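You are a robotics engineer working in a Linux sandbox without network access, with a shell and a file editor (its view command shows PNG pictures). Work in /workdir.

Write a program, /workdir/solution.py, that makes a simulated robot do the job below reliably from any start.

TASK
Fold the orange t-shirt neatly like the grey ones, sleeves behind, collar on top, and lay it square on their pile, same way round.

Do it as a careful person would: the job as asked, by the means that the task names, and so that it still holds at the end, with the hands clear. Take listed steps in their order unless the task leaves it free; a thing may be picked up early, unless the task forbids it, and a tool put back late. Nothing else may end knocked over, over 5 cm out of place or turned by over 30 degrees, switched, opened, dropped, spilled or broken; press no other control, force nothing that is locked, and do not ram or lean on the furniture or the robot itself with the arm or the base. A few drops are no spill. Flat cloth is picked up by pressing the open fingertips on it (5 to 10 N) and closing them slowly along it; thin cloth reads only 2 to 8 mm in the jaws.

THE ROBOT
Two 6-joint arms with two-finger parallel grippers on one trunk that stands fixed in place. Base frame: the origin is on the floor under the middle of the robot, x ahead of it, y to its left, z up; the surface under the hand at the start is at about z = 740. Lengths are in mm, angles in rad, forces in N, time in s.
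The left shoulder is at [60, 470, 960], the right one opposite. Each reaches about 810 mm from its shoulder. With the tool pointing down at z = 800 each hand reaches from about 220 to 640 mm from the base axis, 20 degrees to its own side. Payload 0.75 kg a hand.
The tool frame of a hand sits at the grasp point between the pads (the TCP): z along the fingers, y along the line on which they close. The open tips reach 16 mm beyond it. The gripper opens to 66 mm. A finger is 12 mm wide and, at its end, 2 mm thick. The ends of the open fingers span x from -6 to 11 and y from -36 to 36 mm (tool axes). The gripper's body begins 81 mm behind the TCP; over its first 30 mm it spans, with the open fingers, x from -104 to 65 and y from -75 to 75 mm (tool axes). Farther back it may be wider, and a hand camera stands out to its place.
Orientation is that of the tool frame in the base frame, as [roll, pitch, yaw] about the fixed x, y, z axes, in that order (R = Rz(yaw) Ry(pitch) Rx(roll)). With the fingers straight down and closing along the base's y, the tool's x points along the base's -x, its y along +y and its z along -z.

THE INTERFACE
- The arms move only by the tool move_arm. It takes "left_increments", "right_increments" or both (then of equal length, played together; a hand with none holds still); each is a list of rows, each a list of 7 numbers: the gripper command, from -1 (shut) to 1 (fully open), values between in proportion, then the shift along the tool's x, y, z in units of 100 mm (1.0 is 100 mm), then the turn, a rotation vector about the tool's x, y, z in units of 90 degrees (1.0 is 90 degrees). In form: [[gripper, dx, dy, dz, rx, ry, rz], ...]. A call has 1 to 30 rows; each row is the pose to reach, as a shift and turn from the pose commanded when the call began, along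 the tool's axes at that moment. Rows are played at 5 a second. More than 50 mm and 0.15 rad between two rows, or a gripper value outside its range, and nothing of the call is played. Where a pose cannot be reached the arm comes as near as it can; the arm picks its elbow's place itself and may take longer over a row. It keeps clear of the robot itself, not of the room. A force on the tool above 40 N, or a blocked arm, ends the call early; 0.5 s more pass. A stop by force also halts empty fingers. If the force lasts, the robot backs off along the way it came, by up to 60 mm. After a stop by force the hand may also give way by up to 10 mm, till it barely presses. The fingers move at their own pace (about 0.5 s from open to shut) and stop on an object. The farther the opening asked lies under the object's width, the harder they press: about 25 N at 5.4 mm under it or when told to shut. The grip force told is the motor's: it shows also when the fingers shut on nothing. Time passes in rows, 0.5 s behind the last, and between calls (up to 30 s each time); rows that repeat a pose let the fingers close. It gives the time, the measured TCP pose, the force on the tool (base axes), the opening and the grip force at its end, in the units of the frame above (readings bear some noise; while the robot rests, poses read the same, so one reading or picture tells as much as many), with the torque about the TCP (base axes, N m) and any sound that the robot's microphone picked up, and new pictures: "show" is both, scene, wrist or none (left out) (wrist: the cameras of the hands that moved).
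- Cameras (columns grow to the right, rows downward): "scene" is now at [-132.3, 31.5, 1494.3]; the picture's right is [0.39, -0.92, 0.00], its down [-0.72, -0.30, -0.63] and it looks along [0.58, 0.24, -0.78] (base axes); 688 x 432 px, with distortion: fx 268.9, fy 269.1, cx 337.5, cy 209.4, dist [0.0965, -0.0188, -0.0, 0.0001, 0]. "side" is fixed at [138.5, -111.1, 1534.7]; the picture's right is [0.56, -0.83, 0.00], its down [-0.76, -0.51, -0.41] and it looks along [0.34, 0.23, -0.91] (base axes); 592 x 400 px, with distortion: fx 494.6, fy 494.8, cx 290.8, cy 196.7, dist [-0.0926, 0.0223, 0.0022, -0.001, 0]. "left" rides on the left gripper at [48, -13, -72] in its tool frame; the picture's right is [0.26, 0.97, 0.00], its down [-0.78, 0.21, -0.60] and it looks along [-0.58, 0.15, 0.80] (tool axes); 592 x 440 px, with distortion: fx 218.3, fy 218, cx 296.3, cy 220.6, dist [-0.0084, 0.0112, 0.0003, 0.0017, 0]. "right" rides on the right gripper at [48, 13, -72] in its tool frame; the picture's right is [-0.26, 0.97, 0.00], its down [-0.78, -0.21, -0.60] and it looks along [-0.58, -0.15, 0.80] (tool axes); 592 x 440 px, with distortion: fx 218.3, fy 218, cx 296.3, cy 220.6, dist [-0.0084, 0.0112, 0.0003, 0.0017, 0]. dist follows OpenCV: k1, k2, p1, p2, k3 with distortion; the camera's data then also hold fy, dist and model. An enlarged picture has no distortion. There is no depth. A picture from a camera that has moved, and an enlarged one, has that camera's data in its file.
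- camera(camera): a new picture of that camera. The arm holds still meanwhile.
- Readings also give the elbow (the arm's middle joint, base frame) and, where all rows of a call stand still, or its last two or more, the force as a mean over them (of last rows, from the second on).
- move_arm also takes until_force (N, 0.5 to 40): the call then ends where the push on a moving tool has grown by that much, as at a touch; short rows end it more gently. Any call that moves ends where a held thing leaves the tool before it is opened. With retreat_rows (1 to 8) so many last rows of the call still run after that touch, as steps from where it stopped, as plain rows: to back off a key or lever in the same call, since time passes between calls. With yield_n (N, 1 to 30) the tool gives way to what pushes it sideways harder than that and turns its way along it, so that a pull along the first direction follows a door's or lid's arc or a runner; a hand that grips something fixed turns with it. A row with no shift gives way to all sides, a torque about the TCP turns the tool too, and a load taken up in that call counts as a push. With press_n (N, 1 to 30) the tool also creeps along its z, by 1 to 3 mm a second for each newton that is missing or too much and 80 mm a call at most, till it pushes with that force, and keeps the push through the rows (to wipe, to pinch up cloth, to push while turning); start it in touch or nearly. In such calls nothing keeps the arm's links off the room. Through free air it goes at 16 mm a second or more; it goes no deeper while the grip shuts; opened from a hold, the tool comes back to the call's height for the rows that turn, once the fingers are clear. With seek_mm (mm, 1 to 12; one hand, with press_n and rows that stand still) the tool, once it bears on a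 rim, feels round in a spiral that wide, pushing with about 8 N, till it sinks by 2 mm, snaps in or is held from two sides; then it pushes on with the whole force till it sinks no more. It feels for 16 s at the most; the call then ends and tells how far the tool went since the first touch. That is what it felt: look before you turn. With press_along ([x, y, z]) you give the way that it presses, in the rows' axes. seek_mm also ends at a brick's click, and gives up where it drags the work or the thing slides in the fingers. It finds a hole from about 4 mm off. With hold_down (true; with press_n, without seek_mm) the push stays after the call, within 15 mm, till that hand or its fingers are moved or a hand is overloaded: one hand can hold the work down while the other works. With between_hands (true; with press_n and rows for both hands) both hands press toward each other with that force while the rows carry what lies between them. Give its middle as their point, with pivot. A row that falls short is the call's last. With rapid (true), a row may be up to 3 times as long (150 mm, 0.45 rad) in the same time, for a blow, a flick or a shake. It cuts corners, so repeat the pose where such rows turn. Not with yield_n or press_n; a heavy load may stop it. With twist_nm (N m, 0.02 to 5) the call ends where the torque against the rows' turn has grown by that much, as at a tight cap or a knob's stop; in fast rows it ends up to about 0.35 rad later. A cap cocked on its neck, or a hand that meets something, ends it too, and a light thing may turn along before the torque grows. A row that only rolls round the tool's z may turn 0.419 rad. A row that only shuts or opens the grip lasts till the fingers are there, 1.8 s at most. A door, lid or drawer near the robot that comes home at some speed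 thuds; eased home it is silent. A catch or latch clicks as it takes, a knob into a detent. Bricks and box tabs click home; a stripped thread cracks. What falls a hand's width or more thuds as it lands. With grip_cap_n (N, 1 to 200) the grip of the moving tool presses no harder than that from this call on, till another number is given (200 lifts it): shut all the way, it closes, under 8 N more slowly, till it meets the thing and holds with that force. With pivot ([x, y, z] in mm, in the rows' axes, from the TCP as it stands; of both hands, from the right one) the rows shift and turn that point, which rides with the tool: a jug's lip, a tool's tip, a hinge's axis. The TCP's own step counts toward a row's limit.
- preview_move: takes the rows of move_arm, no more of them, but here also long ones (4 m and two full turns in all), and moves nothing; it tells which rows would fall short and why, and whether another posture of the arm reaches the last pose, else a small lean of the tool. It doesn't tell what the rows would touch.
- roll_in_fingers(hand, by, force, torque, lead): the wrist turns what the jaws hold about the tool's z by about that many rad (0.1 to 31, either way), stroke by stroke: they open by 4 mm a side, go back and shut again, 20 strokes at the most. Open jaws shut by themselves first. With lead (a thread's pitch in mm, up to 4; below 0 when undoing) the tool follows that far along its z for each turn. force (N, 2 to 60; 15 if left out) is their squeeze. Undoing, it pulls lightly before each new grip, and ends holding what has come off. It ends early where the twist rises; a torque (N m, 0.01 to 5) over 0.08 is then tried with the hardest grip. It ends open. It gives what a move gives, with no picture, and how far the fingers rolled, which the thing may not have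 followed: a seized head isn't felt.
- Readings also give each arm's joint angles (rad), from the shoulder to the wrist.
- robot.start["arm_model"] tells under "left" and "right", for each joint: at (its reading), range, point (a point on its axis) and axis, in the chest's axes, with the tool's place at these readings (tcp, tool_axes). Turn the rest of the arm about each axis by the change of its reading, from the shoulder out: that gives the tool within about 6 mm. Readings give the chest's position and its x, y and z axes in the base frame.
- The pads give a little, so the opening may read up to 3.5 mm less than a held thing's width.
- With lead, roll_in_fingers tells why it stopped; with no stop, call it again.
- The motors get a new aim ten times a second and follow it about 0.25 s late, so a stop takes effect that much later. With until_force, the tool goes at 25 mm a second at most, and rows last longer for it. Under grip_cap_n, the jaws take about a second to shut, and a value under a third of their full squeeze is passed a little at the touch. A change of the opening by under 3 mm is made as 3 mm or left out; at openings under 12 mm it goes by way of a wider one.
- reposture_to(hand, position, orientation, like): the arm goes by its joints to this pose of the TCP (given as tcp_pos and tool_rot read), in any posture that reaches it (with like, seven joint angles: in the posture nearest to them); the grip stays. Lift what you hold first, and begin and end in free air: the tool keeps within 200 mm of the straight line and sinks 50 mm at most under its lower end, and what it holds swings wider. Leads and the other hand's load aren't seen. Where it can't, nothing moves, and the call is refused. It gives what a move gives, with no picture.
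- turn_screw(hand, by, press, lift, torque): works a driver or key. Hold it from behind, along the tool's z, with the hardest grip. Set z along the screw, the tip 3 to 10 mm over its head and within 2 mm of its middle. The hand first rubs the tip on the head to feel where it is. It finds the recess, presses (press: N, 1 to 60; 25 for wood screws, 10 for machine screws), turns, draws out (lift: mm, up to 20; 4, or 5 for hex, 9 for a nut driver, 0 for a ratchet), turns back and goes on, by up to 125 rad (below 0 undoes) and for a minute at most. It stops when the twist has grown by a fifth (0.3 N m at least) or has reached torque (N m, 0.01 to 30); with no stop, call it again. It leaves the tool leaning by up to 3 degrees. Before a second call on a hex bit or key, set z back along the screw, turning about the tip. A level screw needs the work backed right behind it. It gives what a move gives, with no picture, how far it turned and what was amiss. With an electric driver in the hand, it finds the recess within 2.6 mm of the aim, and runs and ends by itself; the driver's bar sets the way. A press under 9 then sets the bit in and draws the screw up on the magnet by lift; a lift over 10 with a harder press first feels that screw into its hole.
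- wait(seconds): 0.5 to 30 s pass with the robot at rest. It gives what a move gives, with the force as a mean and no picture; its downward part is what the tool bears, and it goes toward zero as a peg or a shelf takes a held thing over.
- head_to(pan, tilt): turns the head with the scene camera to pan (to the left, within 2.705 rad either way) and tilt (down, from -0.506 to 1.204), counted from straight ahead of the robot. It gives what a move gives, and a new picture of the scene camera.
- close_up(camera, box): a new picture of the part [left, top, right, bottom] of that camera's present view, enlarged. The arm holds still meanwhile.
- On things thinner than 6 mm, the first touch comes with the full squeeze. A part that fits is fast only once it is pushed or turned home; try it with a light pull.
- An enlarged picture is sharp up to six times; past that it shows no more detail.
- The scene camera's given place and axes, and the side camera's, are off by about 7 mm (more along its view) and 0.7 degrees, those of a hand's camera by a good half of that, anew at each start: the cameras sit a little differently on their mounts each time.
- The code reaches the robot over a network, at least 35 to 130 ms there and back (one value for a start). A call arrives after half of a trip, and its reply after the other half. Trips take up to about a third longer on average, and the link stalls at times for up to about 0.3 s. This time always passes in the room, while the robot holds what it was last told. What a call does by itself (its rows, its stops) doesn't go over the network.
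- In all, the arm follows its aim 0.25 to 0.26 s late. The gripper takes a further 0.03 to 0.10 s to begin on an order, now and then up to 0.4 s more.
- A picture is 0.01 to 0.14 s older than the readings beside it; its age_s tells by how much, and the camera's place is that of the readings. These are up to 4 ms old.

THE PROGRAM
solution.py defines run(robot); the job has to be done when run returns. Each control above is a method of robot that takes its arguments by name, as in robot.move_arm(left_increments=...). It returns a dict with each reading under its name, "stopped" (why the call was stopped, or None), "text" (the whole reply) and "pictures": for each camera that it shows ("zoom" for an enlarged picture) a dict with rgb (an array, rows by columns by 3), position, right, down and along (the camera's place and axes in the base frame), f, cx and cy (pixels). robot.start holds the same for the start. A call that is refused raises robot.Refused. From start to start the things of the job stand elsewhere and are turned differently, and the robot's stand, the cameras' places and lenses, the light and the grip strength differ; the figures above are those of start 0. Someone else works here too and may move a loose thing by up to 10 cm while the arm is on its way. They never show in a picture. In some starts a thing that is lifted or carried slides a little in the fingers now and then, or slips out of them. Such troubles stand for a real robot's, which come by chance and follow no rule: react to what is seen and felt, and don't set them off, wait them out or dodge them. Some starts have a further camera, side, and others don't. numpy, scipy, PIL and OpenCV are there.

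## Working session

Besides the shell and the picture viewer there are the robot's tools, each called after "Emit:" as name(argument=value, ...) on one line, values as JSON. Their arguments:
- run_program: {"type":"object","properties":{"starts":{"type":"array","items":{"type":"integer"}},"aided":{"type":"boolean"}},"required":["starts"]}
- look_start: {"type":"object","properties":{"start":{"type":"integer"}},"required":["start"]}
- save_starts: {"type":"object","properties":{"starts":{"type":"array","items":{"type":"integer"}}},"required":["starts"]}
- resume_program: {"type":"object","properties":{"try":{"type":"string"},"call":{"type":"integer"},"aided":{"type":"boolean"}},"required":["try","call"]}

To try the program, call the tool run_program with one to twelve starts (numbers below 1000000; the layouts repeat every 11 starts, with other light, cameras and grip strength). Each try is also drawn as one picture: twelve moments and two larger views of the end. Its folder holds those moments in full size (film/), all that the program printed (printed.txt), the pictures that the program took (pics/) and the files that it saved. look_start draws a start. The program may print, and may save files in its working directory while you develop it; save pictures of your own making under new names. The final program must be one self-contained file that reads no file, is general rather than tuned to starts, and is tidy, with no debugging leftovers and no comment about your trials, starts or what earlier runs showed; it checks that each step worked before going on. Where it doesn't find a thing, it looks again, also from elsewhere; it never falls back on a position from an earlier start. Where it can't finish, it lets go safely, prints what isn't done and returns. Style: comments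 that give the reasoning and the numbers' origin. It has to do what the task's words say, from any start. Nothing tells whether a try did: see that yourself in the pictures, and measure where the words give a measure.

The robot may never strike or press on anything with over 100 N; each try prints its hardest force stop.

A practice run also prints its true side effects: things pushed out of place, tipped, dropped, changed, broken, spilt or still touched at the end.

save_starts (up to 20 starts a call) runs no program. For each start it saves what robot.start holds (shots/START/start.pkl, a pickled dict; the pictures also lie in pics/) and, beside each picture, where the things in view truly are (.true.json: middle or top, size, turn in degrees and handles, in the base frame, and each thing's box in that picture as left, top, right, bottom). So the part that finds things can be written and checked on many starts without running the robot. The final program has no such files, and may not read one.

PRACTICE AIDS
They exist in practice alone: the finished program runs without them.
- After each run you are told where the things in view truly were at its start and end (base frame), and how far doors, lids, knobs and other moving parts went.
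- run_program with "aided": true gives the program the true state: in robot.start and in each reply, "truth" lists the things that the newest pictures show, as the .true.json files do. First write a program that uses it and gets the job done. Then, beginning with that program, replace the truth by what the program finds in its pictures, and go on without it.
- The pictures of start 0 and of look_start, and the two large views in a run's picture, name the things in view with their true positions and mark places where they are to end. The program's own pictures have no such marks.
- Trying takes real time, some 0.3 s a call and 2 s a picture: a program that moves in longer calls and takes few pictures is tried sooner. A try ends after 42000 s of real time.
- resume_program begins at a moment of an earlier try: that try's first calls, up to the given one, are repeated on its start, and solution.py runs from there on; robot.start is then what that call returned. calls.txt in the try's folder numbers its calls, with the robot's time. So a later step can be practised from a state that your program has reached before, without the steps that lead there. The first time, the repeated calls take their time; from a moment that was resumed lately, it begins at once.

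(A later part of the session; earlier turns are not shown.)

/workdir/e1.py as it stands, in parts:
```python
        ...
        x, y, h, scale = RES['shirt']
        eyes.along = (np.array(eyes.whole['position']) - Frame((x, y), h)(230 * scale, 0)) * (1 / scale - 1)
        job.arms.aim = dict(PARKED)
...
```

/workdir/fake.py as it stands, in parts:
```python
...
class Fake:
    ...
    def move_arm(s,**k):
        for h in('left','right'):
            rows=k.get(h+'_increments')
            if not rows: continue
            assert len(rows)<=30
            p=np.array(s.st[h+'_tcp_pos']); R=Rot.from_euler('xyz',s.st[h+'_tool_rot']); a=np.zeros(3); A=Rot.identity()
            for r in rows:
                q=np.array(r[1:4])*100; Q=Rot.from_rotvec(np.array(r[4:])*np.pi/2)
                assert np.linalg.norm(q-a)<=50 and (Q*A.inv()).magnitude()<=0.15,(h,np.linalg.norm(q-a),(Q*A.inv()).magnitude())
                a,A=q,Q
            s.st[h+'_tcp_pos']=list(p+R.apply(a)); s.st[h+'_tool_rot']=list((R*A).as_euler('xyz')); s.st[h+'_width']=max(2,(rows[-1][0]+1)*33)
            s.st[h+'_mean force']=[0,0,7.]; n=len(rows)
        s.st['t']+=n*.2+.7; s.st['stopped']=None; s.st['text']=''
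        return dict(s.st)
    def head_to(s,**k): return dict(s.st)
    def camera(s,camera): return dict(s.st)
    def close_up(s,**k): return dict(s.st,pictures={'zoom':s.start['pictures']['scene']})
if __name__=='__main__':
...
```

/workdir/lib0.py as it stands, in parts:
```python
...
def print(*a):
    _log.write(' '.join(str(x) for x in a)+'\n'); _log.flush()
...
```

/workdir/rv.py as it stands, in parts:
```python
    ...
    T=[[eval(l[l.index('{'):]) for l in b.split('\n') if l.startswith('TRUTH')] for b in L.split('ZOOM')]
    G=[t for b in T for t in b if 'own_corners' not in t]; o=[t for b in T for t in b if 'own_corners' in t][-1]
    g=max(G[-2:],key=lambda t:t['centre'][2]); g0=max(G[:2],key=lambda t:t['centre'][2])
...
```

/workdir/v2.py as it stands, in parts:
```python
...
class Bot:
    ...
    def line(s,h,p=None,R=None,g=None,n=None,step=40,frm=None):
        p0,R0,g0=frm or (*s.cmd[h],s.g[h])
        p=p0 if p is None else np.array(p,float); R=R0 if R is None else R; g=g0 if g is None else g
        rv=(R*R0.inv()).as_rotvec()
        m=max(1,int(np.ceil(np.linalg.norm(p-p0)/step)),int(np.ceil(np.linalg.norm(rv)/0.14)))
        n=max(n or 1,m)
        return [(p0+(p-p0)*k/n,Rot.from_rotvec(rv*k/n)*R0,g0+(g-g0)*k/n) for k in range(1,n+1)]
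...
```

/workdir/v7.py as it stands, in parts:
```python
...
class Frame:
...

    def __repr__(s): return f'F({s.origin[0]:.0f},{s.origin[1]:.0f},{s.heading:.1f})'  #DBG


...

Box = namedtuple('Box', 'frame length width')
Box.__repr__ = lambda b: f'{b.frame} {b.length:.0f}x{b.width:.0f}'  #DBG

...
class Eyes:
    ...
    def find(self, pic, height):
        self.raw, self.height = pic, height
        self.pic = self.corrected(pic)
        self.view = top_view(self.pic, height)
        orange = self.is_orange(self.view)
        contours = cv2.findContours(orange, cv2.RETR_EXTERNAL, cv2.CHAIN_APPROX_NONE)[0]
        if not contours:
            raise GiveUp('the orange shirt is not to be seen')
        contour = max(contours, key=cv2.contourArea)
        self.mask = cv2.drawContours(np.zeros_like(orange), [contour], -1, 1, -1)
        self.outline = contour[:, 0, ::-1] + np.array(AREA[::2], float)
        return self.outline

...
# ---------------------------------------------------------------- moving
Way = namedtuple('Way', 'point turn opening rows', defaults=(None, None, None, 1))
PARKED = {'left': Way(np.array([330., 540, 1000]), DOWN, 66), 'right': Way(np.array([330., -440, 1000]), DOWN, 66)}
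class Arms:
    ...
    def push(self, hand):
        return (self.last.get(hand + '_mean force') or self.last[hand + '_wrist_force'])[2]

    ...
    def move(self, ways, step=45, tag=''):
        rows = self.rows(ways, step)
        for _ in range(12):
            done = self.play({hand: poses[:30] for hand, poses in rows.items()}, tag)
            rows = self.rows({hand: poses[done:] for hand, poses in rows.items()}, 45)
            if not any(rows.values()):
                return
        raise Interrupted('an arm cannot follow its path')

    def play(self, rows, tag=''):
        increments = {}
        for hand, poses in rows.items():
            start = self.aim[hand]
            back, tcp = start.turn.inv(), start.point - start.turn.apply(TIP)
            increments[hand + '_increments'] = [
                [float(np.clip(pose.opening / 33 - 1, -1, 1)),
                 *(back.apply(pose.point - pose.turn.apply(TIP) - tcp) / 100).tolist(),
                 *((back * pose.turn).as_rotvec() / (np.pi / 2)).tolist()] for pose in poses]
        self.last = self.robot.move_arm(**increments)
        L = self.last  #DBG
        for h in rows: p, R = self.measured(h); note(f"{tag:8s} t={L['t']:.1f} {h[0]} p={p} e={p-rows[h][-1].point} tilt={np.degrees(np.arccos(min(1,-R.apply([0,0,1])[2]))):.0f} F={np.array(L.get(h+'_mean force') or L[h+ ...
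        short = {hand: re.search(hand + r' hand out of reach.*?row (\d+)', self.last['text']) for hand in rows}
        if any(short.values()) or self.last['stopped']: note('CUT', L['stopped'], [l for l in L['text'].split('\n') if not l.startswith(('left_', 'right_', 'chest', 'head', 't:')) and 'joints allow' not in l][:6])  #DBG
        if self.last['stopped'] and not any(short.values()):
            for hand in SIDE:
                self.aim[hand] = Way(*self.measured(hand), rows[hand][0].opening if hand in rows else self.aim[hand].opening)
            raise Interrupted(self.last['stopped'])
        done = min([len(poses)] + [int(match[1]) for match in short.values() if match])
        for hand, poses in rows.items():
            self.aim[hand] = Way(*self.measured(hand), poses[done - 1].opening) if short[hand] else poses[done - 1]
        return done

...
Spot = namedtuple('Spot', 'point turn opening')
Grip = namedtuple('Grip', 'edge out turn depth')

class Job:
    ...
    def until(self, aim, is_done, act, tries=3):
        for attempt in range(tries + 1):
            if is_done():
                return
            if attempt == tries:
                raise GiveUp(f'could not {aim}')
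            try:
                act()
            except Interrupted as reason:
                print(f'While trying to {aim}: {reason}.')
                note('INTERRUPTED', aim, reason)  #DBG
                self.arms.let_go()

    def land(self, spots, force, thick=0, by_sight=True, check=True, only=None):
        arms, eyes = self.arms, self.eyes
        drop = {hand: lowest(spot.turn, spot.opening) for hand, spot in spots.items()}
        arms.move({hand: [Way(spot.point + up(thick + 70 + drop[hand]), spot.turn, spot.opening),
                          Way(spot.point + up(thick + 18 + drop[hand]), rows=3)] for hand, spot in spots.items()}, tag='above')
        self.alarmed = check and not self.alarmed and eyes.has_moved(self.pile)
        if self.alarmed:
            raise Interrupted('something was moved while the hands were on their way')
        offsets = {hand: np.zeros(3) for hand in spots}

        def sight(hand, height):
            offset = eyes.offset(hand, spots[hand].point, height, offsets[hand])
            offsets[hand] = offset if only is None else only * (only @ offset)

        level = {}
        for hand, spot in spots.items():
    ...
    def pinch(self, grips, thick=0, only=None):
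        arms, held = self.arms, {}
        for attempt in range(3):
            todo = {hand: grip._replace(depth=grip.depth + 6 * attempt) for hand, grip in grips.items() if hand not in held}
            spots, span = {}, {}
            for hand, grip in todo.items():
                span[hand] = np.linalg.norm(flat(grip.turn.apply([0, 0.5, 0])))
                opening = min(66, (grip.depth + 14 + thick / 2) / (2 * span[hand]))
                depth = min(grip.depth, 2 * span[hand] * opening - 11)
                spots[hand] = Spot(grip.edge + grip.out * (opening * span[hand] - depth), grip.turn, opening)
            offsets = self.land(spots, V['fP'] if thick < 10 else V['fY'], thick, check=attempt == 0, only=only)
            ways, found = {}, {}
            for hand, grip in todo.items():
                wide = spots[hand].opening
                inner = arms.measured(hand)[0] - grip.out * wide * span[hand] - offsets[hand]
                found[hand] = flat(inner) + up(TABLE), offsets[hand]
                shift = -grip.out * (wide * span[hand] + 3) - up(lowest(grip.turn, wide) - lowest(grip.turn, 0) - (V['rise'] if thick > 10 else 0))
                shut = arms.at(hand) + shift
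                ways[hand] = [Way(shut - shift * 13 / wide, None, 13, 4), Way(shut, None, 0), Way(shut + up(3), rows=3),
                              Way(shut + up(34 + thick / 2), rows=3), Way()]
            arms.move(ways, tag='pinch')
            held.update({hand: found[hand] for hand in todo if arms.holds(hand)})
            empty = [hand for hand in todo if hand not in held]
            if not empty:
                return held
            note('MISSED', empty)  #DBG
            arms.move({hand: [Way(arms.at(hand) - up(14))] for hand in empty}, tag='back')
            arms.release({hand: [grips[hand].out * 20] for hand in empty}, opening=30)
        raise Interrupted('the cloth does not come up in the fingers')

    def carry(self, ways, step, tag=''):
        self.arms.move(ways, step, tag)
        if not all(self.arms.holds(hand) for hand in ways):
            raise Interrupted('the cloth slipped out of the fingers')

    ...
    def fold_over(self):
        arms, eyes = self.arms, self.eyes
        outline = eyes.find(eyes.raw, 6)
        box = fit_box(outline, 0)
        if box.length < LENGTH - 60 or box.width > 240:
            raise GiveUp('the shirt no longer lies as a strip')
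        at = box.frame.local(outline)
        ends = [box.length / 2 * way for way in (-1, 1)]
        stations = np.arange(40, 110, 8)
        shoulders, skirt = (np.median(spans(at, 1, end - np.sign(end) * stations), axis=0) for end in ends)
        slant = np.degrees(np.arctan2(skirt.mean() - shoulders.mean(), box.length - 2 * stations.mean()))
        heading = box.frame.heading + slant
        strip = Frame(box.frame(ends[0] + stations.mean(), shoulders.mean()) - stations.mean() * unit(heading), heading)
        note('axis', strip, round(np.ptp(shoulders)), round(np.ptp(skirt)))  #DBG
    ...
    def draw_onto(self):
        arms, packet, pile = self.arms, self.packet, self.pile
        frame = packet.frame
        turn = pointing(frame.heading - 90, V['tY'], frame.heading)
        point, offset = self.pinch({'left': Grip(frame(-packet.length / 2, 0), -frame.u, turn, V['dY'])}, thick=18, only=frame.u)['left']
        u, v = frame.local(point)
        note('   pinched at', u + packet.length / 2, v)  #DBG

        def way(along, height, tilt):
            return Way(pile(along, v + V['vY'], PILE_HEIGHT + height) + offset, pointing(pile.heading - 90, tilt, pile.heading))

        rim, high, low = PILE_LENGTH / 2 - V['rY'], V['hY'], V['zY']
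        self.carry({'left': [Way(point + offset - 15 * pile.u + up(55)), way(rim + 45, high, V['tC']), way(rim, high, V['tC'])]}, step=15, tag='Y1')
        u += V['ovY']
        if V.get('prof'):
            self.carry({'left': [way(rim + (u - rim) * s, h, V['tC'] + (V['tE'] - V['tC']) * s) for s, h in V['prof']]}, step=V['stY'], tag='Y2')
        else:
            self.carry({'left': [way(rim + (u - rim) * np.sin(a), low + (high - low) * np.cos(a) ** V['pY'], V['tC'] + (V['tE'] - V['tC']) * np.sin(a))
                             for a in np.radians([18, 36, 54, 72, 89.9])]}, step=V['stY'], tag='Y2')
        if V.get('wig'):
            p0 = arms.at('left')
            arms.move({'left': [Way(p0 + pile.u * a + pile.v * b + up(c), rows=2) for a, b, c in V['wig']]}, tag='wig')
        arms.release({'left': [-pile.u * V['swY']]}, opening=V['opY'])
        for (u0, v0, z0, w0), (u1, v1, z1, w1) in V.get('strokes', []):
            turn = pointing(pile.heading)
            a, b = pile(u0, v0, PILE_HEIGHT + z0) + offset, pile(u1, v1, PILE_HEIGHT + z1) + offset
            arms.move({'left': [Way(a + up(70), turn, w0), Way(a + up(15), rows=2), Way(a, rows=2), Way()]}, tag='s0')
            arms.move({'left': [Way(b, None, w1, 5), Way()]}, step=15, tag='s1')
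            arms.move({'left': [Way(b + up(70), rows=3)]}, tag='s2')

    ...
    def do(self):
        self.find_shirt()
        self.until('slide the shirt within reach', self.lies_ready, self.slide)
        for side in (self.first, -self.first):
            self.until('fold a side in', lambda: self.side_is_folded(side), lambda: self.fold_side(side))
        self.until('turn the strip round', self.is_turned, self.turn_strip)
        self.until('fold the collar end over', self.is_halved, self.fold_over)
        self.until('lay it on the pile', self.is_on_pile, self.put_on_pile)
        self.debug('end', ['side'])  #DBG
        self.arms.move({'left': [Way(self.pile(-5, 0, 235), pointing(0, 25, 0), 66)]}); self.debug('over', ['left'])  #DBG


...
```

```bash
cd /workdir; cat > master.py <<'E'
"""Fold the orange t-shirt like the grey ones and lay it on their pile.

The shirt lies on its front with the collar away from the robot. The plan:

1. Slide it away from the robot until both hands can take its hem.
2. Fold each side in, sleeve and all, which leaves a strip as wide as the grey shirts.
3. Turn the strip round on the table, so that the collar is the near end.
4. Lift the collar end and lay it over onto the hem. Now the front is up, the sleeves are
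   behind it and the collar points away from the robot, as on the pile.
5. Slide this packet behind the pile, in line with it.
6. Draw it onto the pile by the middle of its fold; only the left hand reaches there.
7. Smooth out the creases that a single grip leaves.

Each step is checked in a picture of the head camera and repeated if it has not worked.
Lengths are in mm, forces in N, angles in degrees. A heading counts from the base's x toward its y.
"""
import re
from collections import namedtuple

import cv2
import numpy as np
from scipy.ndimage import gaussian_filter1d
from scipy.spatial import cKDTree
from scipy.spatial.transform import Rotation as Rot

np.set_printoptions(precision=1, suppress=True, linewidth=200)  #DBG
_log = open('log.txt', 'w')  #DBG
def note(*a):  #DBG
    _log.write(' '.join(str(x) for x in a) + '\n'); _log.flush()  #DBG
# The robot, from its description.
SIDE = {'left': 1, 'right': -1}
SHOULDER = {'left': np.array([60., 470, 960]), 'right': np.array([60., -470, 960])}
TIP = np.array([2.5, 0, 16.])  # the middle of the fingertips, in the tool's frame
WIDE_OPEN = 66
DOWN = Rot.from_euler('xyz', [np.pi, 0, np.pi])
TABLE = 741.  # the top and one layer of cloth; every touch is then trimmed by force
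# From the arm model: the wrist lies 216 behind the fingertips, and the stretched arm holds it
# a little over 590 from the shoulder.
HAND_LENGTH, WRIST_REACH = 216., 590

# The garments, measured in the cameras' views of the table. The pattern is half the outline of
# the open shirt, as (from the hem, from the middle line): hem corner, armpit, cuff, shoulder, collar.
PILE_LENGTH, PILE_WIDTH, PILE_HEIGHT = 229., 189., 42.
HALF_PATTERN = [(0, 166.5), (259, 166.5), (245, 203), (337, 260), (346, 253), (409, 138),
                (438, 66), (451, 54), (438, 30), (433, 0)]
HEM_CORNER, CUFF_CORNER, SHIRT_LENGTH = (0, 166.5), (342, 257), 451.

# The task's measures of a neat fold.
SIZE_TOLERANCE, OVERHANG_TOLERANCE = 25, 15


class GiveUp(Exception):
    """The job cannot be finished."""


class Interrupted(Exception):
    """A step went wrong, but may be begun anew after a fresh look."""


# ------------------------------------------------------------------------------------ geometry

def unit(heading):
    return np.array([np.cos(np.radians(heading)), np.sin(np.radians(heading)), 0.])


def up(z):
    return np.array([0., 0., z])


def flat(vector):
    return np.array([vector[0], vector[1], 0.])


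class Frame:
    """Axes on the table: u along the heading, v to its left, z up from the top."""

    def __init__(self, origin, heading):
        self.origin, self.heading = np.array([origin[0], origin[1], TABLE]), heading
        self.u, self.v = unit(heading), unit(heading + 90)

    def __call__(self, u, v, z=0.):
        return self.origin + self.u * u + self.v * v + up(z)

    def local(self, points):
        d = np.asarray(points)[..., :2] - self.origin[:2]
        return np.stack([d @ self.u[:2], d @ self.v[:2]], -1)
    def __repr__(s): return f'F({s.origin[0]:.0f},{s.origin[1]:.0f},{s.heading:.1f})'  #DBG


def spin(degrees):
    return Rot.from_euler('z', degrees, degrees=True)


def tilted(turn, degrees, toward):
    """The same hand, with its fingertips leaning toward a heading."""
    return Rot.from_rotvec(unit(toward - 90) * np.radians(degrees)) * turn


def pointing(yaw, tilt=0., toward=0.):
    """A hand that points down and closes across the heading yaw."""
    return tilted(spin(yaw) * DOWN, tilt, toward)


def blend(a, b, share):
    return Rot.from_rotvec((b * a.inv()).as_rotvec() * np.clip(share, 0, 1)) * a


def bearing(hand, point):
    d = np.asarray(point)[:2] - SHOULDER[hand][:2]
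    return np.degrees(np.arctan2(d[1], d[0]))


def in_reach(hand, points, turn, toward=None, spare=4):
    """Lean the hand just enough for its wrist to stay within reach at all the points.

    The middle of the table is too far from both shoulders for a hand that points straight down.
    """
    points = np.atleast_2d(points)
    toward = bearing(hand, points[-1]) if toward is None else toward
    for degrees in range(62):
        leaning = tilted(turn, degrees, toward)
        wrists = points - leaning.apply([0, 0, HAND_LENGTH])
        if np.linalg.norm(wrists - SHOULDER[hand], axis=1).max() <= WRIST_REACH - spare:
            break
    return leaning


def lowest(turn, opening):
    """How far the lowest corner of the fingertips (17 wide) lies under their middle."""
    return max(-turn.apply([x, y, 0])[2] for x in (-8.5, 8.5) for y in (-opening / 2, opening / 2))


# -------------------------------------------------------------------------------------- seeing

AREA = (60, 900, -520, 740)  # x from, x to, y from, y to: all of the table that a hand can reach
HEAD_POSES = ((0.2, 0.95), (0.45, 0.9), (0., 1.05))  # pan, tilt; the first shows shirt and pile
Box = namedtuple('Box', 'frame length width')
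Box.__repr__ = lambda b: f'{b.frame} {b.length:.0f}x{b.width:.0f}'  #DBG


def project(pic, points):
    d = np.asarray(points, float) - np.asarray(pic['position'])
    depth = np.maximum(d @ np.asarray(pic['along']), 1e-3)
    x, y = (np.clip(d @ np.asarray(pic[axis]) / depth, -2, 2) for axis in ('right', 'down'))
    if pic.get('dist') is not None:
        k1, k2, p1, p2, k3 = pic['dist']
        r2 = x * x + y * y
        k = 1 + k1 * r2 + k2 * r2 ** 2 + k3 * r2 ** 3
        x, y = (x * k + 2 * p1 * x * y + p2 * (r2 + 2 * x * x),
                y * k + p1 * (r2 + 2 * y * y) + 2 * p2 * x * y)
    return np.stack([pic['f'] * x + pic['cx'], pic.get('fy', pic['f']) * y + pic['cy']], -1)


def top_view(pic, height, area=AREA):
    """The picture as a map of the plane at this height over the table: [x, y], 1 mm a cell."""
    x, y = np.meshgrid(np.arange(*area[:2]), np.arange(*area[2:]), indexing='ij')
    at = project(pic, np.stack([x, y, np.full(x.shape, TABLE + height)], -1)).astype(np.float32)
    view = cv2.remap(np.asarray(pic['rgb'], np.float32), at[..., 0], at[..., 1], cv2.INTER_LINEAR)
    return cv2.GaussianBlur(view, (0, 0), 1.0)


def square(n):
    return np.ones((n, n), np.uint8)


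def redness(view):
    """About 0.5 on the shirt and under 0.2 on the wood, in light and in shade alike."""
    return (view[..., 0] - view[..., 1]) / np.maximum(view[..., 0], 10)


def is_grey(view):
    """What has hardly half the warmth of the table's middle, whatever the camera's colour cast."""
    warmth = (view[..., 0] - view[..., 2]) / np.maximum(view[..., 0], 10)
    middle = warmth[340:740, 300:700]
    warm = middle[middle > 0.2]
    return warmth < (0.55 * np.percentile(warm, 20) if len(warm) else 0.2)


def pattern_points():
    """The open shirt's outline as points 1 mm apart, and their normals."""
    corners = np.array(HALF_PATTERN + [(u, -v) for u, v in HALF_PATTERN[-2::-1]], float)
    points, normals = [], []
    for a, b in zip(corners, np.roll(corners, -1, 0)):
        length = np.linalg.norm(b - a)
        n = int(length)
        points.append(a + (b - a) * (np.arange(n)[:, None] + 0.5) / n)
        normals.append(np.tile([(b - a)[1] / length, -(b - a)[0] / length], (n, 1)))
    return np.vstack(points), np.vstack(normals)


PATTERN, NORMALS = pattern_points()
PATTERN_TREE = cKDTree(PATTERN)


def fit_pattern(outline, frame, side=0, with_scale=False):
    """Lay the pattern on an outline, or on one side of it, starting from a guessed frame.

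    Far points count less and less, so a hidden or crumpled stretch does not pull the fit.
    Gives the frame (at the hem's middle), the scale and the share of points within 6 mm.
    """
    scale = 1.
    for step in range(50):
        at = frame.local(outline) / scale
        at = at[at[:, 1] * side > -60]
        if not len(at):
            return frame, scale, 0.
        gap, nearest = PATTERN_TREE.query(at)
        n = NORMALS[nearest]
        weight = 1 / (1 + (gap / max(3, 40 * 0.85 ** step)) ** 2)
        columns = [n[:, 0], n[:, 1], at[:, 0] * n[:, 1] - at[:, 1] * n[:, 0]]
        if with_scale and step > 15:
            columns.append((at * n).sum(1))
        change = np.linalg.lstsq(np.stack(columns, 1) * weight[:, None],
                                 ((at - PATTERN[nearest]) * n).sum(1) * weight, rcond=None)[0]
        frame = Frame(frame(*change[:2]), frame.heading + np.degrees(change[2]))
        scale *= 1 + change[3:].sum()
    return frame, scale, (gap < 6).mean()


def spans(points, axis, stations):
    """From where to where an outline reaches along one axis, at stations on the other."""
    cuts = [points[abs(points[:, 1 - axis] - station) < 3, axis] for station in stations]
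    return np.array([(cut.min(), cut.max()) for cut in cuts if len(cut)]).reshape(-1, 2)


def fit_box(outline, heading):
    """The rectangle of a folded shirt, within 45 degrees of a heading.

    Straight edges pile up in a few bins only when seen from the right angle; round corners and
    the collar never do. The sides are medians, so that a bump does not move them.
    """
    def sharpness(angle):
        at = Frame((0, 0), angle).local(outline)
        counts = [np.bincount((along - along.min()).astype(int)).astype(float) for along in at.T]
        return sum((gaussian_filter1d(np.pad(count, 12), 3) ** 2).sum() for count in counts)

    frame = Frame(outline.mean(0), max(heading + np.arange(-45, 45, 0.5), key=sharpness))
    at = frame.local(outline)
    near, far = np.percentile(at[:, 0], [3, 97])
    right, left = np.median(spans(at, 1, np.linspace(near, far, 20)[2:-4]), axis=0)
    middle = frame((near + far) / 2, (left + right) / 2)
    return Box(Frame(middle, frame.heading), far - near, left - right)


def fit_pile(pic):
    """The frame at the middle of the top grey shirt, or None.

    The pile's near and left edges merge with the grey robot and floor, so it is found by its far
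    right corner: a grey patch of its size with 30 mm of wood beyond these two edges.
    """
    grey = is_grey(top_view(pic, PILE_HEIGHT / 2 - 1)).astype(np.float32) * 2 - 1
    length, width, rim = int(PILE_LENGTH), int(PILE_WIDTH), 30
    template = np.full((length + rim, width + rim), -3., np.float32)
    template[:length, rim:] = 1
    score = cv2.matchTemplate(grey, template, cv2.TM_CCORR) / np.abs(template).sum()
    i, j = np.unravel_index(np.argmax(score), score.shape)
    far, right = i + length, j + rim
    if score[i, j] < 0.72 or far + 35 > grey.shape[0] or right < 35:
        return None
    # Seen from the head, the far edge is that of the top shirt and the right edge the pile's foot.
    ys, xs = np.arange(right + 25, right + 165), np.arange(far - 170, far - 45)
    far_edge = far - 55 + is_grey(top_view(pic, PILE_HEIGHT - 6))[far - 55:far + 35, ys].sum(0)
    right_edge = right + 40 - is_grey(top_view(pic, 6))[xs, right - 35:right + 40].sum(1)
    corner = np.array(AREA[::2])
    heading = -np.degrees(np.polyfit(ys, far_edge, 1)[0])
    frame = Frame(corner + [far_edge.mean(), ys.mean()], heading)
    across = frame.local(corner + [xs.mean(), right_edge.mean()])[1]
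    # The collar's hollow puts the far edge 13 inside the shirt's length, and the foot stands out
    # to the right, which leaves 79 from there to the middle.
    return Frame(frame(13 - PILE_LENGTH / 2, across + 79), heading)


class Eyes:
    """Finds the shirt with the head camera, and tells how far a hand is off with its own camera."""

    def __init__(self, robot):
        self.robot = robot
        self.along = np.zeros(3)  # the head camera's error along its view, from the shirt's size
        self.aside = np.zeros(3)  # its error across, from what the hand cameras see
        self.sightings = []
        self.orange = 0.36  # the redness that parts shirt from wood, until both are measured
        self.turn_head(*HEAD_POSES[0])

    def turn_head(self, pan, tilt):
        self.whole = self.robot.head_to(pan=pan, tilt=tilt)['pictures']['scene']

    def picture(self):
        """The working area, enlarged: the whole view has only a pixel for every 3 mm of it."""
        at = project(self.whole, [(x, y, TABLE) for x in (170, 800) for y in (-380, 620)])
        low = np.maximum(at.min(0), 0)
        high = np.minimum(at.max(0), self.whole['rgb'].shape[1::-1])
        reply = self.robot.close_up(camera='scene', box=[int(a) for a in (*low, *high)])
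        note('ZOOM')  #DBG
        for t in reply.get('truth', []): note('TRUTH', t['name'][:11], {k: v for k, v in t.items() if k in ('centre', 'corners', 'top_z', 'yaw', 'neck', 'own_corners')})  #DBG
        return reply['pictures']['zoom']

    def corrected(self, pic):
        return dict(pic, position=np.array(pic['position']) + self.along + self.aside)

    def search(self, name, find):
        """What find() makes of a new picture; while that is None, look from the other head poses."""
        if self.sightings:
            self.aside = np.median(self.sightings, axis=0)
        note('aside', self.aside)  #DBG
        for pose in (None, *HEAD_POSES[1:], HEAD_POSES[0]):
            if pose:
                self.turn_head(*pose)
            found = find(self.picture())
            if found is not None:
                return found
        raise GiveUp(f'{name} is not to be seen')

    def is_orange(self, view):
        orange = (redness(view) > self.orange) & (view[..., 0] > 35)  # black has no hue
        return cv2.morphologyEx(orange.astype(np.uint8), cv2.MORPH_OPEN, square(3))

    def learn_colours(self):
        """Put the threshold about midway between this light's shirt and the wood around it."""
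        red = redness(self.view)
        around = (cv2.dilate(self.mask, square(121)) > self.mask) & ~is_grey(self.view)
        shirt, table = np.median(red[self.mask > 0]), np.median(red[around])
        self.orange = table + 0.56 * (shirt - table)
        note('colours', table, shirt, self.orange)  #DBG

    def find(self, pic, height):
        """The outline of the largest orange thing, taken to lie at this height, or None."""
        view = top_view(self.corrected(pic), height)
        orange = self.is_orange(view)
        contours = cv2.findContours(orange, cv2.RETR_EXTERNAL, cv2.CHAIN_APPROX_NONE)[0]
        contour = max(contours, key=cv2.contourArea, default=None)
        # Even folded, or half hidden by the hands, the shirt covers a third of the pile's area.
        if contour is None or cv2.contourArea(contour) < PILE_LENGTH * PILE_WIDTH / 3:
            return None
        self.pic, self.height, self.view = pic, height, view
        self.mask = cv2.drawContours(np.zeros_like(orange), [contour], -1, 1, -1)
        self.outline = contour[:, 0, ::-1] + np.array(AREA[::2], float)
        return self.outline

    def has_moved(self, pile):
        """Whether shirt or pile has been moved since the last look.

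        The arms are in the picture now, so only two things count: bright wood where shirt or pile
        was, and orange where wood was.
        """
        def is_wood(view):
            return ~is_grey(view) & (self.is_orange(view) == 0)

        def well_inside(mask):
            return cv2.erode(mask.astype(np.uint8), square(13)) > 0

        view = top_view(self.corrected(self.picture()), self.height)
        was_wood, was_covered = is_wood(self.view), self.mask.copy()
        if pile:
            corners = [pile(u, v)[:2] - AREA[::2]
                       for u, v in ((90, 80), (90, -80), (-90, -80), (-90, 80))]
            cv2.fillConvexPoly(was_covered, np.int32(corners)[:, ::-1].copy(), 1)
        bright = view[..., 0] > 0.5 * np.median(self.view[was_wood][:, 0])
        changed = is_wood(view) & bright & well_inside(was_covered)
        changed |= (self.is_orange(view) > 0) & well_inside(was_wood)
        note('   changed', cv2.morphologyEx(changed.astype(np.uint8), cv2.MORPH_OPEN, square(5)).sum())  #DBG
        # 1200 mm2 is a band 6 wide along a whole edge of the folded shirt.
        return cv2.morphologyEx(changed.astype(np.uint8), cv2.MORPH_OPEN, square(5)).sum() > 1200

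    def offset(self, hand, point, height, otherwise):
        """How far the cloth around a point lies from where the head camera put it, for this hand.

        Hand and hand camera share the arm's error, so aiming at point + offset cancels it.
        """
        pic = self.robot.camera(camera=hand)['pictures'][hand]
        radius, reach = 60, 32  # the patch that is compared, and the largest error looked for
        x, y = np.round(point[:2]).astype(int)
        view = top_view(pic, height, (x - radius, x + radius, y - radius, y + radius))
        red, green, blue = view.transpose(2, 0, 1)
        # The hand shades this patch, so go by hue, and leave out the dark, colourless fingers.
        hue = (green - blue) / np.maximum(red - blue, 8)
        usable = (red > 0.42 * np.percentile(red, 92)) & (red - blue > 0.15 * red)
        usable = cv2.erode(usable.astype(np.uint8), square(3)) > 0
        if usable.sum() < 1500:
            return otherwise
        cloth, wood = np.percentile(hue[usable], [6, 94])
        if wood - cloth < 0.15:  # they differ by about 0.36, so there is no edge in view
            return otherwise
        seen = np.where(hue < cloth + 0.45 * min(wood - cloth, 0.36), 1, -1) * usable
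        i, j, n = x - AREA[0], y - AREA[2], radius + reach
        expected = np.pad(self.mask, n)[i:i + 2 * n, j:j + 2 * n].astype(np.float32) * 2 - 1
        score = cv2.matchTemplate(expected, seen.astype(np.float32), cv2.TM_CCORR)
        # Along a straight edge all shifts fit alike; a small cost on distance picks the least.
        steps = np.arange(-reach, reach + 1)
        a, b = np.unravel_index(np.argmax(score - 6 * np.hypot(steps[:, None], steps)), score.shape)
        note('   offset', hand, -steps[a], -steps[b], round(0.5 + 0.5 * score[a, b] / usable.sum(), 3), usable.sum())  #DBG
        if score[a, b] < 0.7 * usable.sum():
            return otherwise
        return np.array([-steps[a], -steps[b], 0.])


# -------------------------------------------------------------------------------------- moving

# A waypoint of the fingertips, reached in at least so many rows. What is None stays as it was.
Way = namedtuple('Way', 'point turn opening rows', defaults=(None, None, None, 1))
# Here the hands hide neither shirt nor pile from the head.
PARKED = {'left': Way(np.array([330., 540, 1000]), DOWN, WIDE_OPEN),
          'right': Way(np.array([330., -440, 1000]), DOWN, WIDE_OPEN)}
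# Under the limits of move_arm (50 mm and 0.15 rad a row, 30 rows a call).
ROW_LENGTH, ROW_TURN, ROWS = 45, 0.14, 30
STIFFNESS = 1.4  # N for each mm that the soft arm is told to go beyond what it touches


class Arms:
    """Moves the fingertips along waypoints in the base frame."""

    def __init__(self, robot):
        self.robot, self.last = robot, robot.start
        self.aim = {hand: Way(*self.measured(hand), WIDE_OPEN) for hand in SIDE}

    def measured(self, hand):
        turn = Rot.from_euler('xyz', self.last[hand + '_tool_rot'])
        return np.array(self.last[hand + '_tcp_pos'], float) + turn.apply(TIP), turn

    def at(self, hand):
        return self.aim[hand].point

    def push(self, hand):
        return (self.last.get(hand + '_mean force') or self.last[hand + '_wrist_force'])[2]

    def holds(self, hand):
        return self.last[hand + '_width'] > 0.4  # empty jaws read 0, cloth a millimetre or more

    def rows(self, ways, step):
        """Cut the hands' waypoints into rows, so that both pass each waypoint together."""
        rows = {hand: [self.aim[hand]] for hand in ways}
        for stage in zip(*ways.values()):
            legs, count = {}, max(way.rows for way in stage)
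            for hand, way in zip(ways, stage):
                a = rows[hand][-1]
                b = Way(*(old if new is None else new for old, new in zip(a, way)))
                b = b._replace(turn=in_reach(hand, b.point, b.turn, spare=0))
                legs[hand] = a, b
                count = max(count, int(np.ceil(np.linalg.norm(b.point - a.point) / step)),
                            int(np.ceil((b.turn * a.turn.inv()).magnitude() / ROW_TURN)))
            for hand, (a, b) in legs.items():
                rows[hand] += [Way(a.point + (b.point - a.point) * share,
                                   blend(a.turn, b.turn, share),
                                   a.opening + (b.opening - a.opening) * share)
                               for share in np.arange(1, count + 1) / count]
        return {hand: poses[1:] for hand, poses in rows.items()}

    def move(self, ways, step=ROW_LENGTH):
        rows = self.rows(ways, step)
        for _ in range(12):
            done = self.play({hand: poses[:ROWS] for hand, poses in rows.items()})
            rows = self.rows({hand: poses[done:] for hand, poses in rows.items()}, ROW_LENGTH)
            if not any(rows.values()):
                return
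        raise Interrupted('an arm cannot follow its path')

    def play(self, rows):
        """One call of move_arm. Gives the number of rows that were played."""
        increments = {}
        for hand, poses in rows.items():
            start = self.aim[hand]
            back, tcp = start.turn.inv(), start.point - start.turn.apply(TIP)
            increments[hand + '_increments'] = [
                [float(np.clip(2 * pose.opening / WIDE_OPEN - 1, -1, 1)),
                 *(back.apply(pose.point - pose.turn.apply(TIP) - tcp) / 100).tolist(),
                 *((back * pose.turn).as_rotvec() / (np.pi / 2)).tolist()] for pose in poses]
        self.last = self.robot.move_arm(**increments)
        L = self.last; import sys; tag = next(f for f in (sys._getframe(k).f_code.co_name for k in range(1, 6)) if f not in ('move', 'carry'))  #DBG
        for h in rows: p, R = self.measured(h); note(f"{tag:10s} t={L['t']:.1f} {h[0]} p={p} e={p-rows[h][-1].point} tilt={np.degrees(np.arccos(min(1,-R.apply([0,0,1])[2]))):.0f} F={np.array(L.get(h+'_mean force') or L[h+'_wrist_force'])} w={L[h+'_width']} ff={L[h+'_finger_force']}")  #DBG
        # A row that falls short ends the call; the path then goes on from where that arm got to.
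        short = {hand: re.search(hand + r' hand out of reach.*?row (\d+)', self.last['text'])
                 for hand in rows}
        if any(short.values()) or self.last['stopped']: note('CUT', L['stopped'], [l for l in L['text'].split('\n') if not l.startswith(('left_', 'right_', 'chest', 'head', 't:')) and 'joints allow' not in l][:6])  #DBG
        if self.last['stopped'] and not any(short.values()):
            for hand in SIDE:
                opening = rows[hand][0].opening if hand in rows else self.aim[hand].opening
                self.aim[hand] = Way(*self.measured(hand), opening)
            raise Interrupted(self.last['stopped'])
        done = min([len(poses)] + [int(match[1]) for match in short.values() if match])
        for hand, poses in rows.items():
            pose = poses[done - 1]
            self.aim[hand] = Way(*self.measured(hand), pose.opening) if short[hand] else pose
        return done

    def rise(self, hands):
        """Straight up till the cloth is free, then toward the shoulder, where there is reach."""
        self.move({hand: [Way(self.at(hand) + up(35), rows=2),
                          Way(self.at(hand) + up(100) - 40 * unit(bearing(hand, self.at(hand))))]
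                   for hand in hands})

    def park(self):
        away = {hand: [way] for hand, way in PARKED.items()
                if np.linalg.norm(self.at(hand) - way.point) > 30}
        if away:
            self.move(away)

    def trim(self, hands, force, rounds=4):
        """Go up or down in small steps till the push is right, within the joints' friction."""
        for _ in range(rounds):
            deeper = {hand: np.clip((force - self.push(hand)) / STIFFNESS, -4, 5)
                      for hand in hands if abs(force - self.push(hand)) > 2.5}
            if not deeper:
                return
            self.move({hand: [Way(self.at(hand) - up(d)), Way(rows=2)]
                       for hand, d in deeper.items()})

    def press(self, points, force):
        self.move({hand: [Way(point + up(7)), Way(point, rows=2), Way(rows=2)]
                   for hand, point in points.items()})
        self.trim(points, force)

    def release(self, sweeps, opening=22):
        """Open a little, and sweep along the given legs before rising.

        One finger lies under the cloth. Going straight up it would lift the edge again; sweeping
        draws it out and lays the pinched edge flat.
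        """
        ways = {}
        for hand, legs in sweeps.items():
            point, back = self.at(hand) + up(1), self.aim[hand].turn.apply([0, 0, -1.])
            ways[hand] = [Way(point, None, opening, 2)]
            for leg in legs:
                point = point + leg
                ways[hand].append(Way(point, rows=2))
            ways[hand] += [Way(), Way(point + up(35) + 20 * back, rows=2),
                           Way(point + up(90) + 70 * back)]
        self.move(ways)

    def let_go(self):
        """Open the hands that are at work, and lift them clear."""
        busy = [hand for hand in SIDE if self.at(hand)[2] < PARKED[hand].point[2] - 30]
        if busy:
            self.move({hand: [Way(self.at(hand) + up(6), None, max(30, self.aim[hand].opening), 3)]
                       for hand in busy})
            self.rise(busy)


# ------------------------------------------------------------------------------ handling cloth

Spot = namedtuple('Spot', 'point turn opening')
# A pinch of an edge: a point of it, the way out of the cloth, the hand, how much cloth to take.
Grip = namedtuple('Grip', 'edge out turn depth')


class Hands:
    """Presses on cloth, pinches it and carries it."""

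    def __init__(self, arms, eyes):
        self.arms, self.eyes = arms, eyes
        self.pile = None  # watched together with the shirt, once it is known
        self.alarmed = False

    def hover(self, spots, thick, check=True):
        """Come down to 18 over the cloth, and make sure that it still lies there."""
        tops = {hand: spot.point + up(thick + lowest(spot.turn, spot.opening))
                for hand, spot in spots.items()}
        self.arms.move({hand: [Way(tops[hand] + up(70), spot.turn, spot.opening),
                               Way(tops[hand] + up(18), rows=3)] for hand, spot in spots.items()})
        # The same alarm twice running comes from an arm's shadow or shine, not from a move.
        self.alarmed = check and not self.alarmed and self.eyes.has_moved(self.pile)
        if self.alarmed:
            raise Interrupted('something was moved while the hands were on their way')

    def touch(self, offsets, thick, force):
        """From hovering, press on the cloth, each hand shifted by its offset."""
        arms = self.arms
        # The soft joints rest some millimetres off. Friction makes part of that random, so only
        # 0.6 of it is made good.
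        above = {hand: arms.at(hand) + 0.6 * (arms.at(hand) - arms.measured(hand)[0]) + offset
                 for hand, offset in offsets.items()}
        # The joints stick in small sideways moves; coming down anew from higher up frees them.
        anew = {hand: [Way(arms.at(hand) + up(30)), Way(point + up(40), rows=2), Way(point, rows=2)]
                for hand, point in above.items() if np.linalg.norm(flat(point - arms.at(hand))) > 6}
        if anew:
            arms.move(anew)
        # 18 to the cloth, 4 more for the push, and layers give by 0.7 of their thickness.
        arms.press({hand: point - up(22 + 0.7 * thick) for hand, point in above.items()}, force)

    def press_on(self, spots, force, thick=0):
        self.hover(spots, thick)
        self.touch({hand: np.zeros(3) for hand in spots}, thick, force)

    def press_by_sight(self, spots, force, thick, check, only):
        """Press on the spots, guided by the hand cameras. Gives each hand's offset.

        With `only`, the offset counts in that direction alone: a straight edge tells no other.
        """
        arms, eyes = self.arms, self.eyes
        offsets = {hand: np.zeros(3) for hand in spots}

        def sight(hand, height):
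            offset = eyes.offset(hand, spots[hand].point, height, offsets[hand])
            offsets[hand] = offset if only is None else only * (only @ offset)

        def miss(hand):
            # In touch, the fingertips mark the cloth's true height, which makes this look exact.
            tips, spot = arms.measured(hand)[0], spots[hand]
            sight(hand, tips[2] - TABLE - lowest(spot.turn, spot.opening) + 3)
            note('   miss', hand, flat(spot.point + offsets[hand] - tips))  #DBG
            return flat(spot.point + offsets[hand] - tips)

        self.hover(spots, thick, check)
        for hand, spot in spots.items():
            sight(hand, spot.point[2] - TABLE + 2 + thick / 3)
        self.touch(offsets, thick, force)
        misses = {hand: miss(hand) for hand in spots}
        # The outer finger lands about 14 off the cloth, so a miss of up to 8 does no harm.
        again = {hand: arms.at(hand) + m for hand, m in misses.items() if np.linalg.norm(m) > 8}
        if again:
            clear = up(45 + thick)
            arms.move({hand: [Way(arms.at(hand) + clear, rows=2), Way(), Way(point + clear),
                              Way(point + up(20))] for hand, point in again.items()})
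            arms.press(again, force)
            for hand in again:
                miss(hand)
        eyes.sightings += [eyes.aside + offset for offset in offsets.values()]
        return offsets

    def pinch(self, grips, force=8, thick=0, only=None, ease=0):
        """Pinch edges and lift them a little. Gives for each hand (the point held, its offset).

        One finger presses on the cloth and stays there, so the shirt does not move. The other
        lands beside it and scoops up the edge with all its layers. The force lies in the 5 to 10 N
        that the task names; the hand rises by `ease` as it shuts.
        """
        arms, held = self.arms, {}
        for attempt in range(3):
            todo = {hand: grip for hand, grip in grips.items() if hand not in held}
            spots, half_gap = {}, {}
            for hand, grip in todo.items():
                depth = grip.depth + 6 * attempt  # after a miss, take more cloth
                level = np.linalg.norm(flat(grip.turn.apply([0, 1, 0])))
                opening = min(WIDE_OPEN, (depth + 14 + thick / 2) / level)
                half_gap[hand] = opening * level / 2
                depth = min(depth, 2 * half_gap[hand] - 11)
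                middle = grip.edge + grip.out * (half_gap[hand] - depth)
                spots[hand] = Spot(middle, grip.turn, opening)
            offsets = self.press_by_sight(spots, force, thick, attempt == 0, only)
            ways, taken = {}, {}
            for hand, grip in todo.items():
                wide = spots[hand].opening
                inner = arms.measured(hand)[0] - grip.out * half_gap[hand] - offsets[hand]
                taken[hand] = flat(inner) + up(grip.edge[2]), offsets[hand]
                sink = lowest(grip.turn, wide) - lowest(grip.turn, 0) - ease
                shift = -grip.out * (half_gap[hand] + 3) - up(sink)  # 3 for the arm's trailing
                shut = arms.at(hand) + shift
                # Below 12 the jaws take no steps, so they go from 13 to shut in one row.
                ways[hand] = [Way(shut - shift * 13 / wide, None, 13, 4), Way(shut, None, 0),
                              Way(shut + up(3), rows=3), Way(shut + up(34 + thick / 2), rows=3),
                              Way()]
            arms.move(ways)
            held.update({hand: taken[hand] for hand in todo if arms.holds(hand)})
            empty = [hand for hand in todo if hand not in held]
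            if not empty:
                return held
            note('MISSED', empty)  #DBG
            arms.move({hand: [Way(arms.at(hand) - up(14))] for hand in empty})
            arms.release({hand: [grips[hand].out * 20] for hand in empty}, opening=30)
        raise Interrupted('the cloth does not come up in the fingers')

    def carry(self, ways, step, or_back=False):
        """Move what is held. With or_back, a hand that is left alone with it takes it back."""
        arms = self.arms
        back = {hand: [*path[::-1], arms.aim[hand]] for hand, path in ways.items()}
        arms.move(ways, step)
        holding = [arms.holds(hand) for hand in ways]
        if not all(holding):
            if or_back and any(holding):
                arms.move(back, step)
            raise Interrupted('the cloth slipped out of the fingers')


# ------------------------------------------------------------------------------------- the job

class Job:
    def __init__(self, robot):
        self.arms, self.eyes = Arms(robot), Eyes(robot)
        self.hands = Hands(self.arms, self.eyes)
        self.shirt = None  # the frame of the shirt, till it is folded in half
        self.first = None  # the side that is folded first: 1 left, -1 right
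        self.strip = self.packet = self.pile = None

    def do(self):
        self.find_shirt()
        self.until('slide the shirt within reach', self.lies_ready, self.slide)
        for side in (self.first, -self.first):
            self.until('fold a side in',
                       lambda: self.side_is_folded(side), lambda: self.fold_side(side))
        self.until('turn the strip round', self.is_turned, self.turn_strip)
        self.until('fold the collar end over', self.is_halved, self.fold_over)
        self.until('lay the shirt on the pile', self.is_on_pile, self.put_on_pile)
        self.smooth()
        self.inspect()

    def until(self, aim, is_done, act, tries=3):
        for attempt in range(tries + 1):
            if is_done():
                return
            if attempt == tries:
                raise GiveUp(f'could not {aim}')
            try:
                act()
            except Interrupted as reason:
                print(f'While trying to {aim}: {reason}.')
                note('INTERRUPTED', aim, reason)  #DBG
                self.arms.let_go()

    def look(self, height):
        """The shirt's outline with the hands out of the way; height is half its thickness."""
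        self.arms.park()
        return self.eyes.search('the orange shirt', lambda pic: self.eyes.find(pic, height))
    def debug(self, name, cams=()):  #DBG
        self.eyes.picture(); note(name)  #DBG
        for c in cams:  #DBG
            try: self.eyes.robot.camera(camera=c)  #DBG
            except self.eyes.robot.Refused: pass  #DBG

    # Step 1: within reach

    def find_shirt(self):
        eyes = self.eyes

        def open_shirt(pic):
            if eyes.find(pic, 3) is None:
                return None
            eyes.learn_colours()
            if eyes.find(pic, 3) is None:
                return None
            # The robot's deck may hide the hem, so the first guess goes by the collar.
            low, high = eyes.outline.min(0), eyes.outline.max(0)
            guess = Frame((high[0] - SHIRT_LENGTH, (low[1] + high[1]) / 2), 0)
            frame, scale, share = fit_pattern(eyes.outline, guess, with_scale=True)
            note('shirt', frame, scale, share)  #DBG
            return (frame, scale) if share > 0.5 else None

        self.arms.park()
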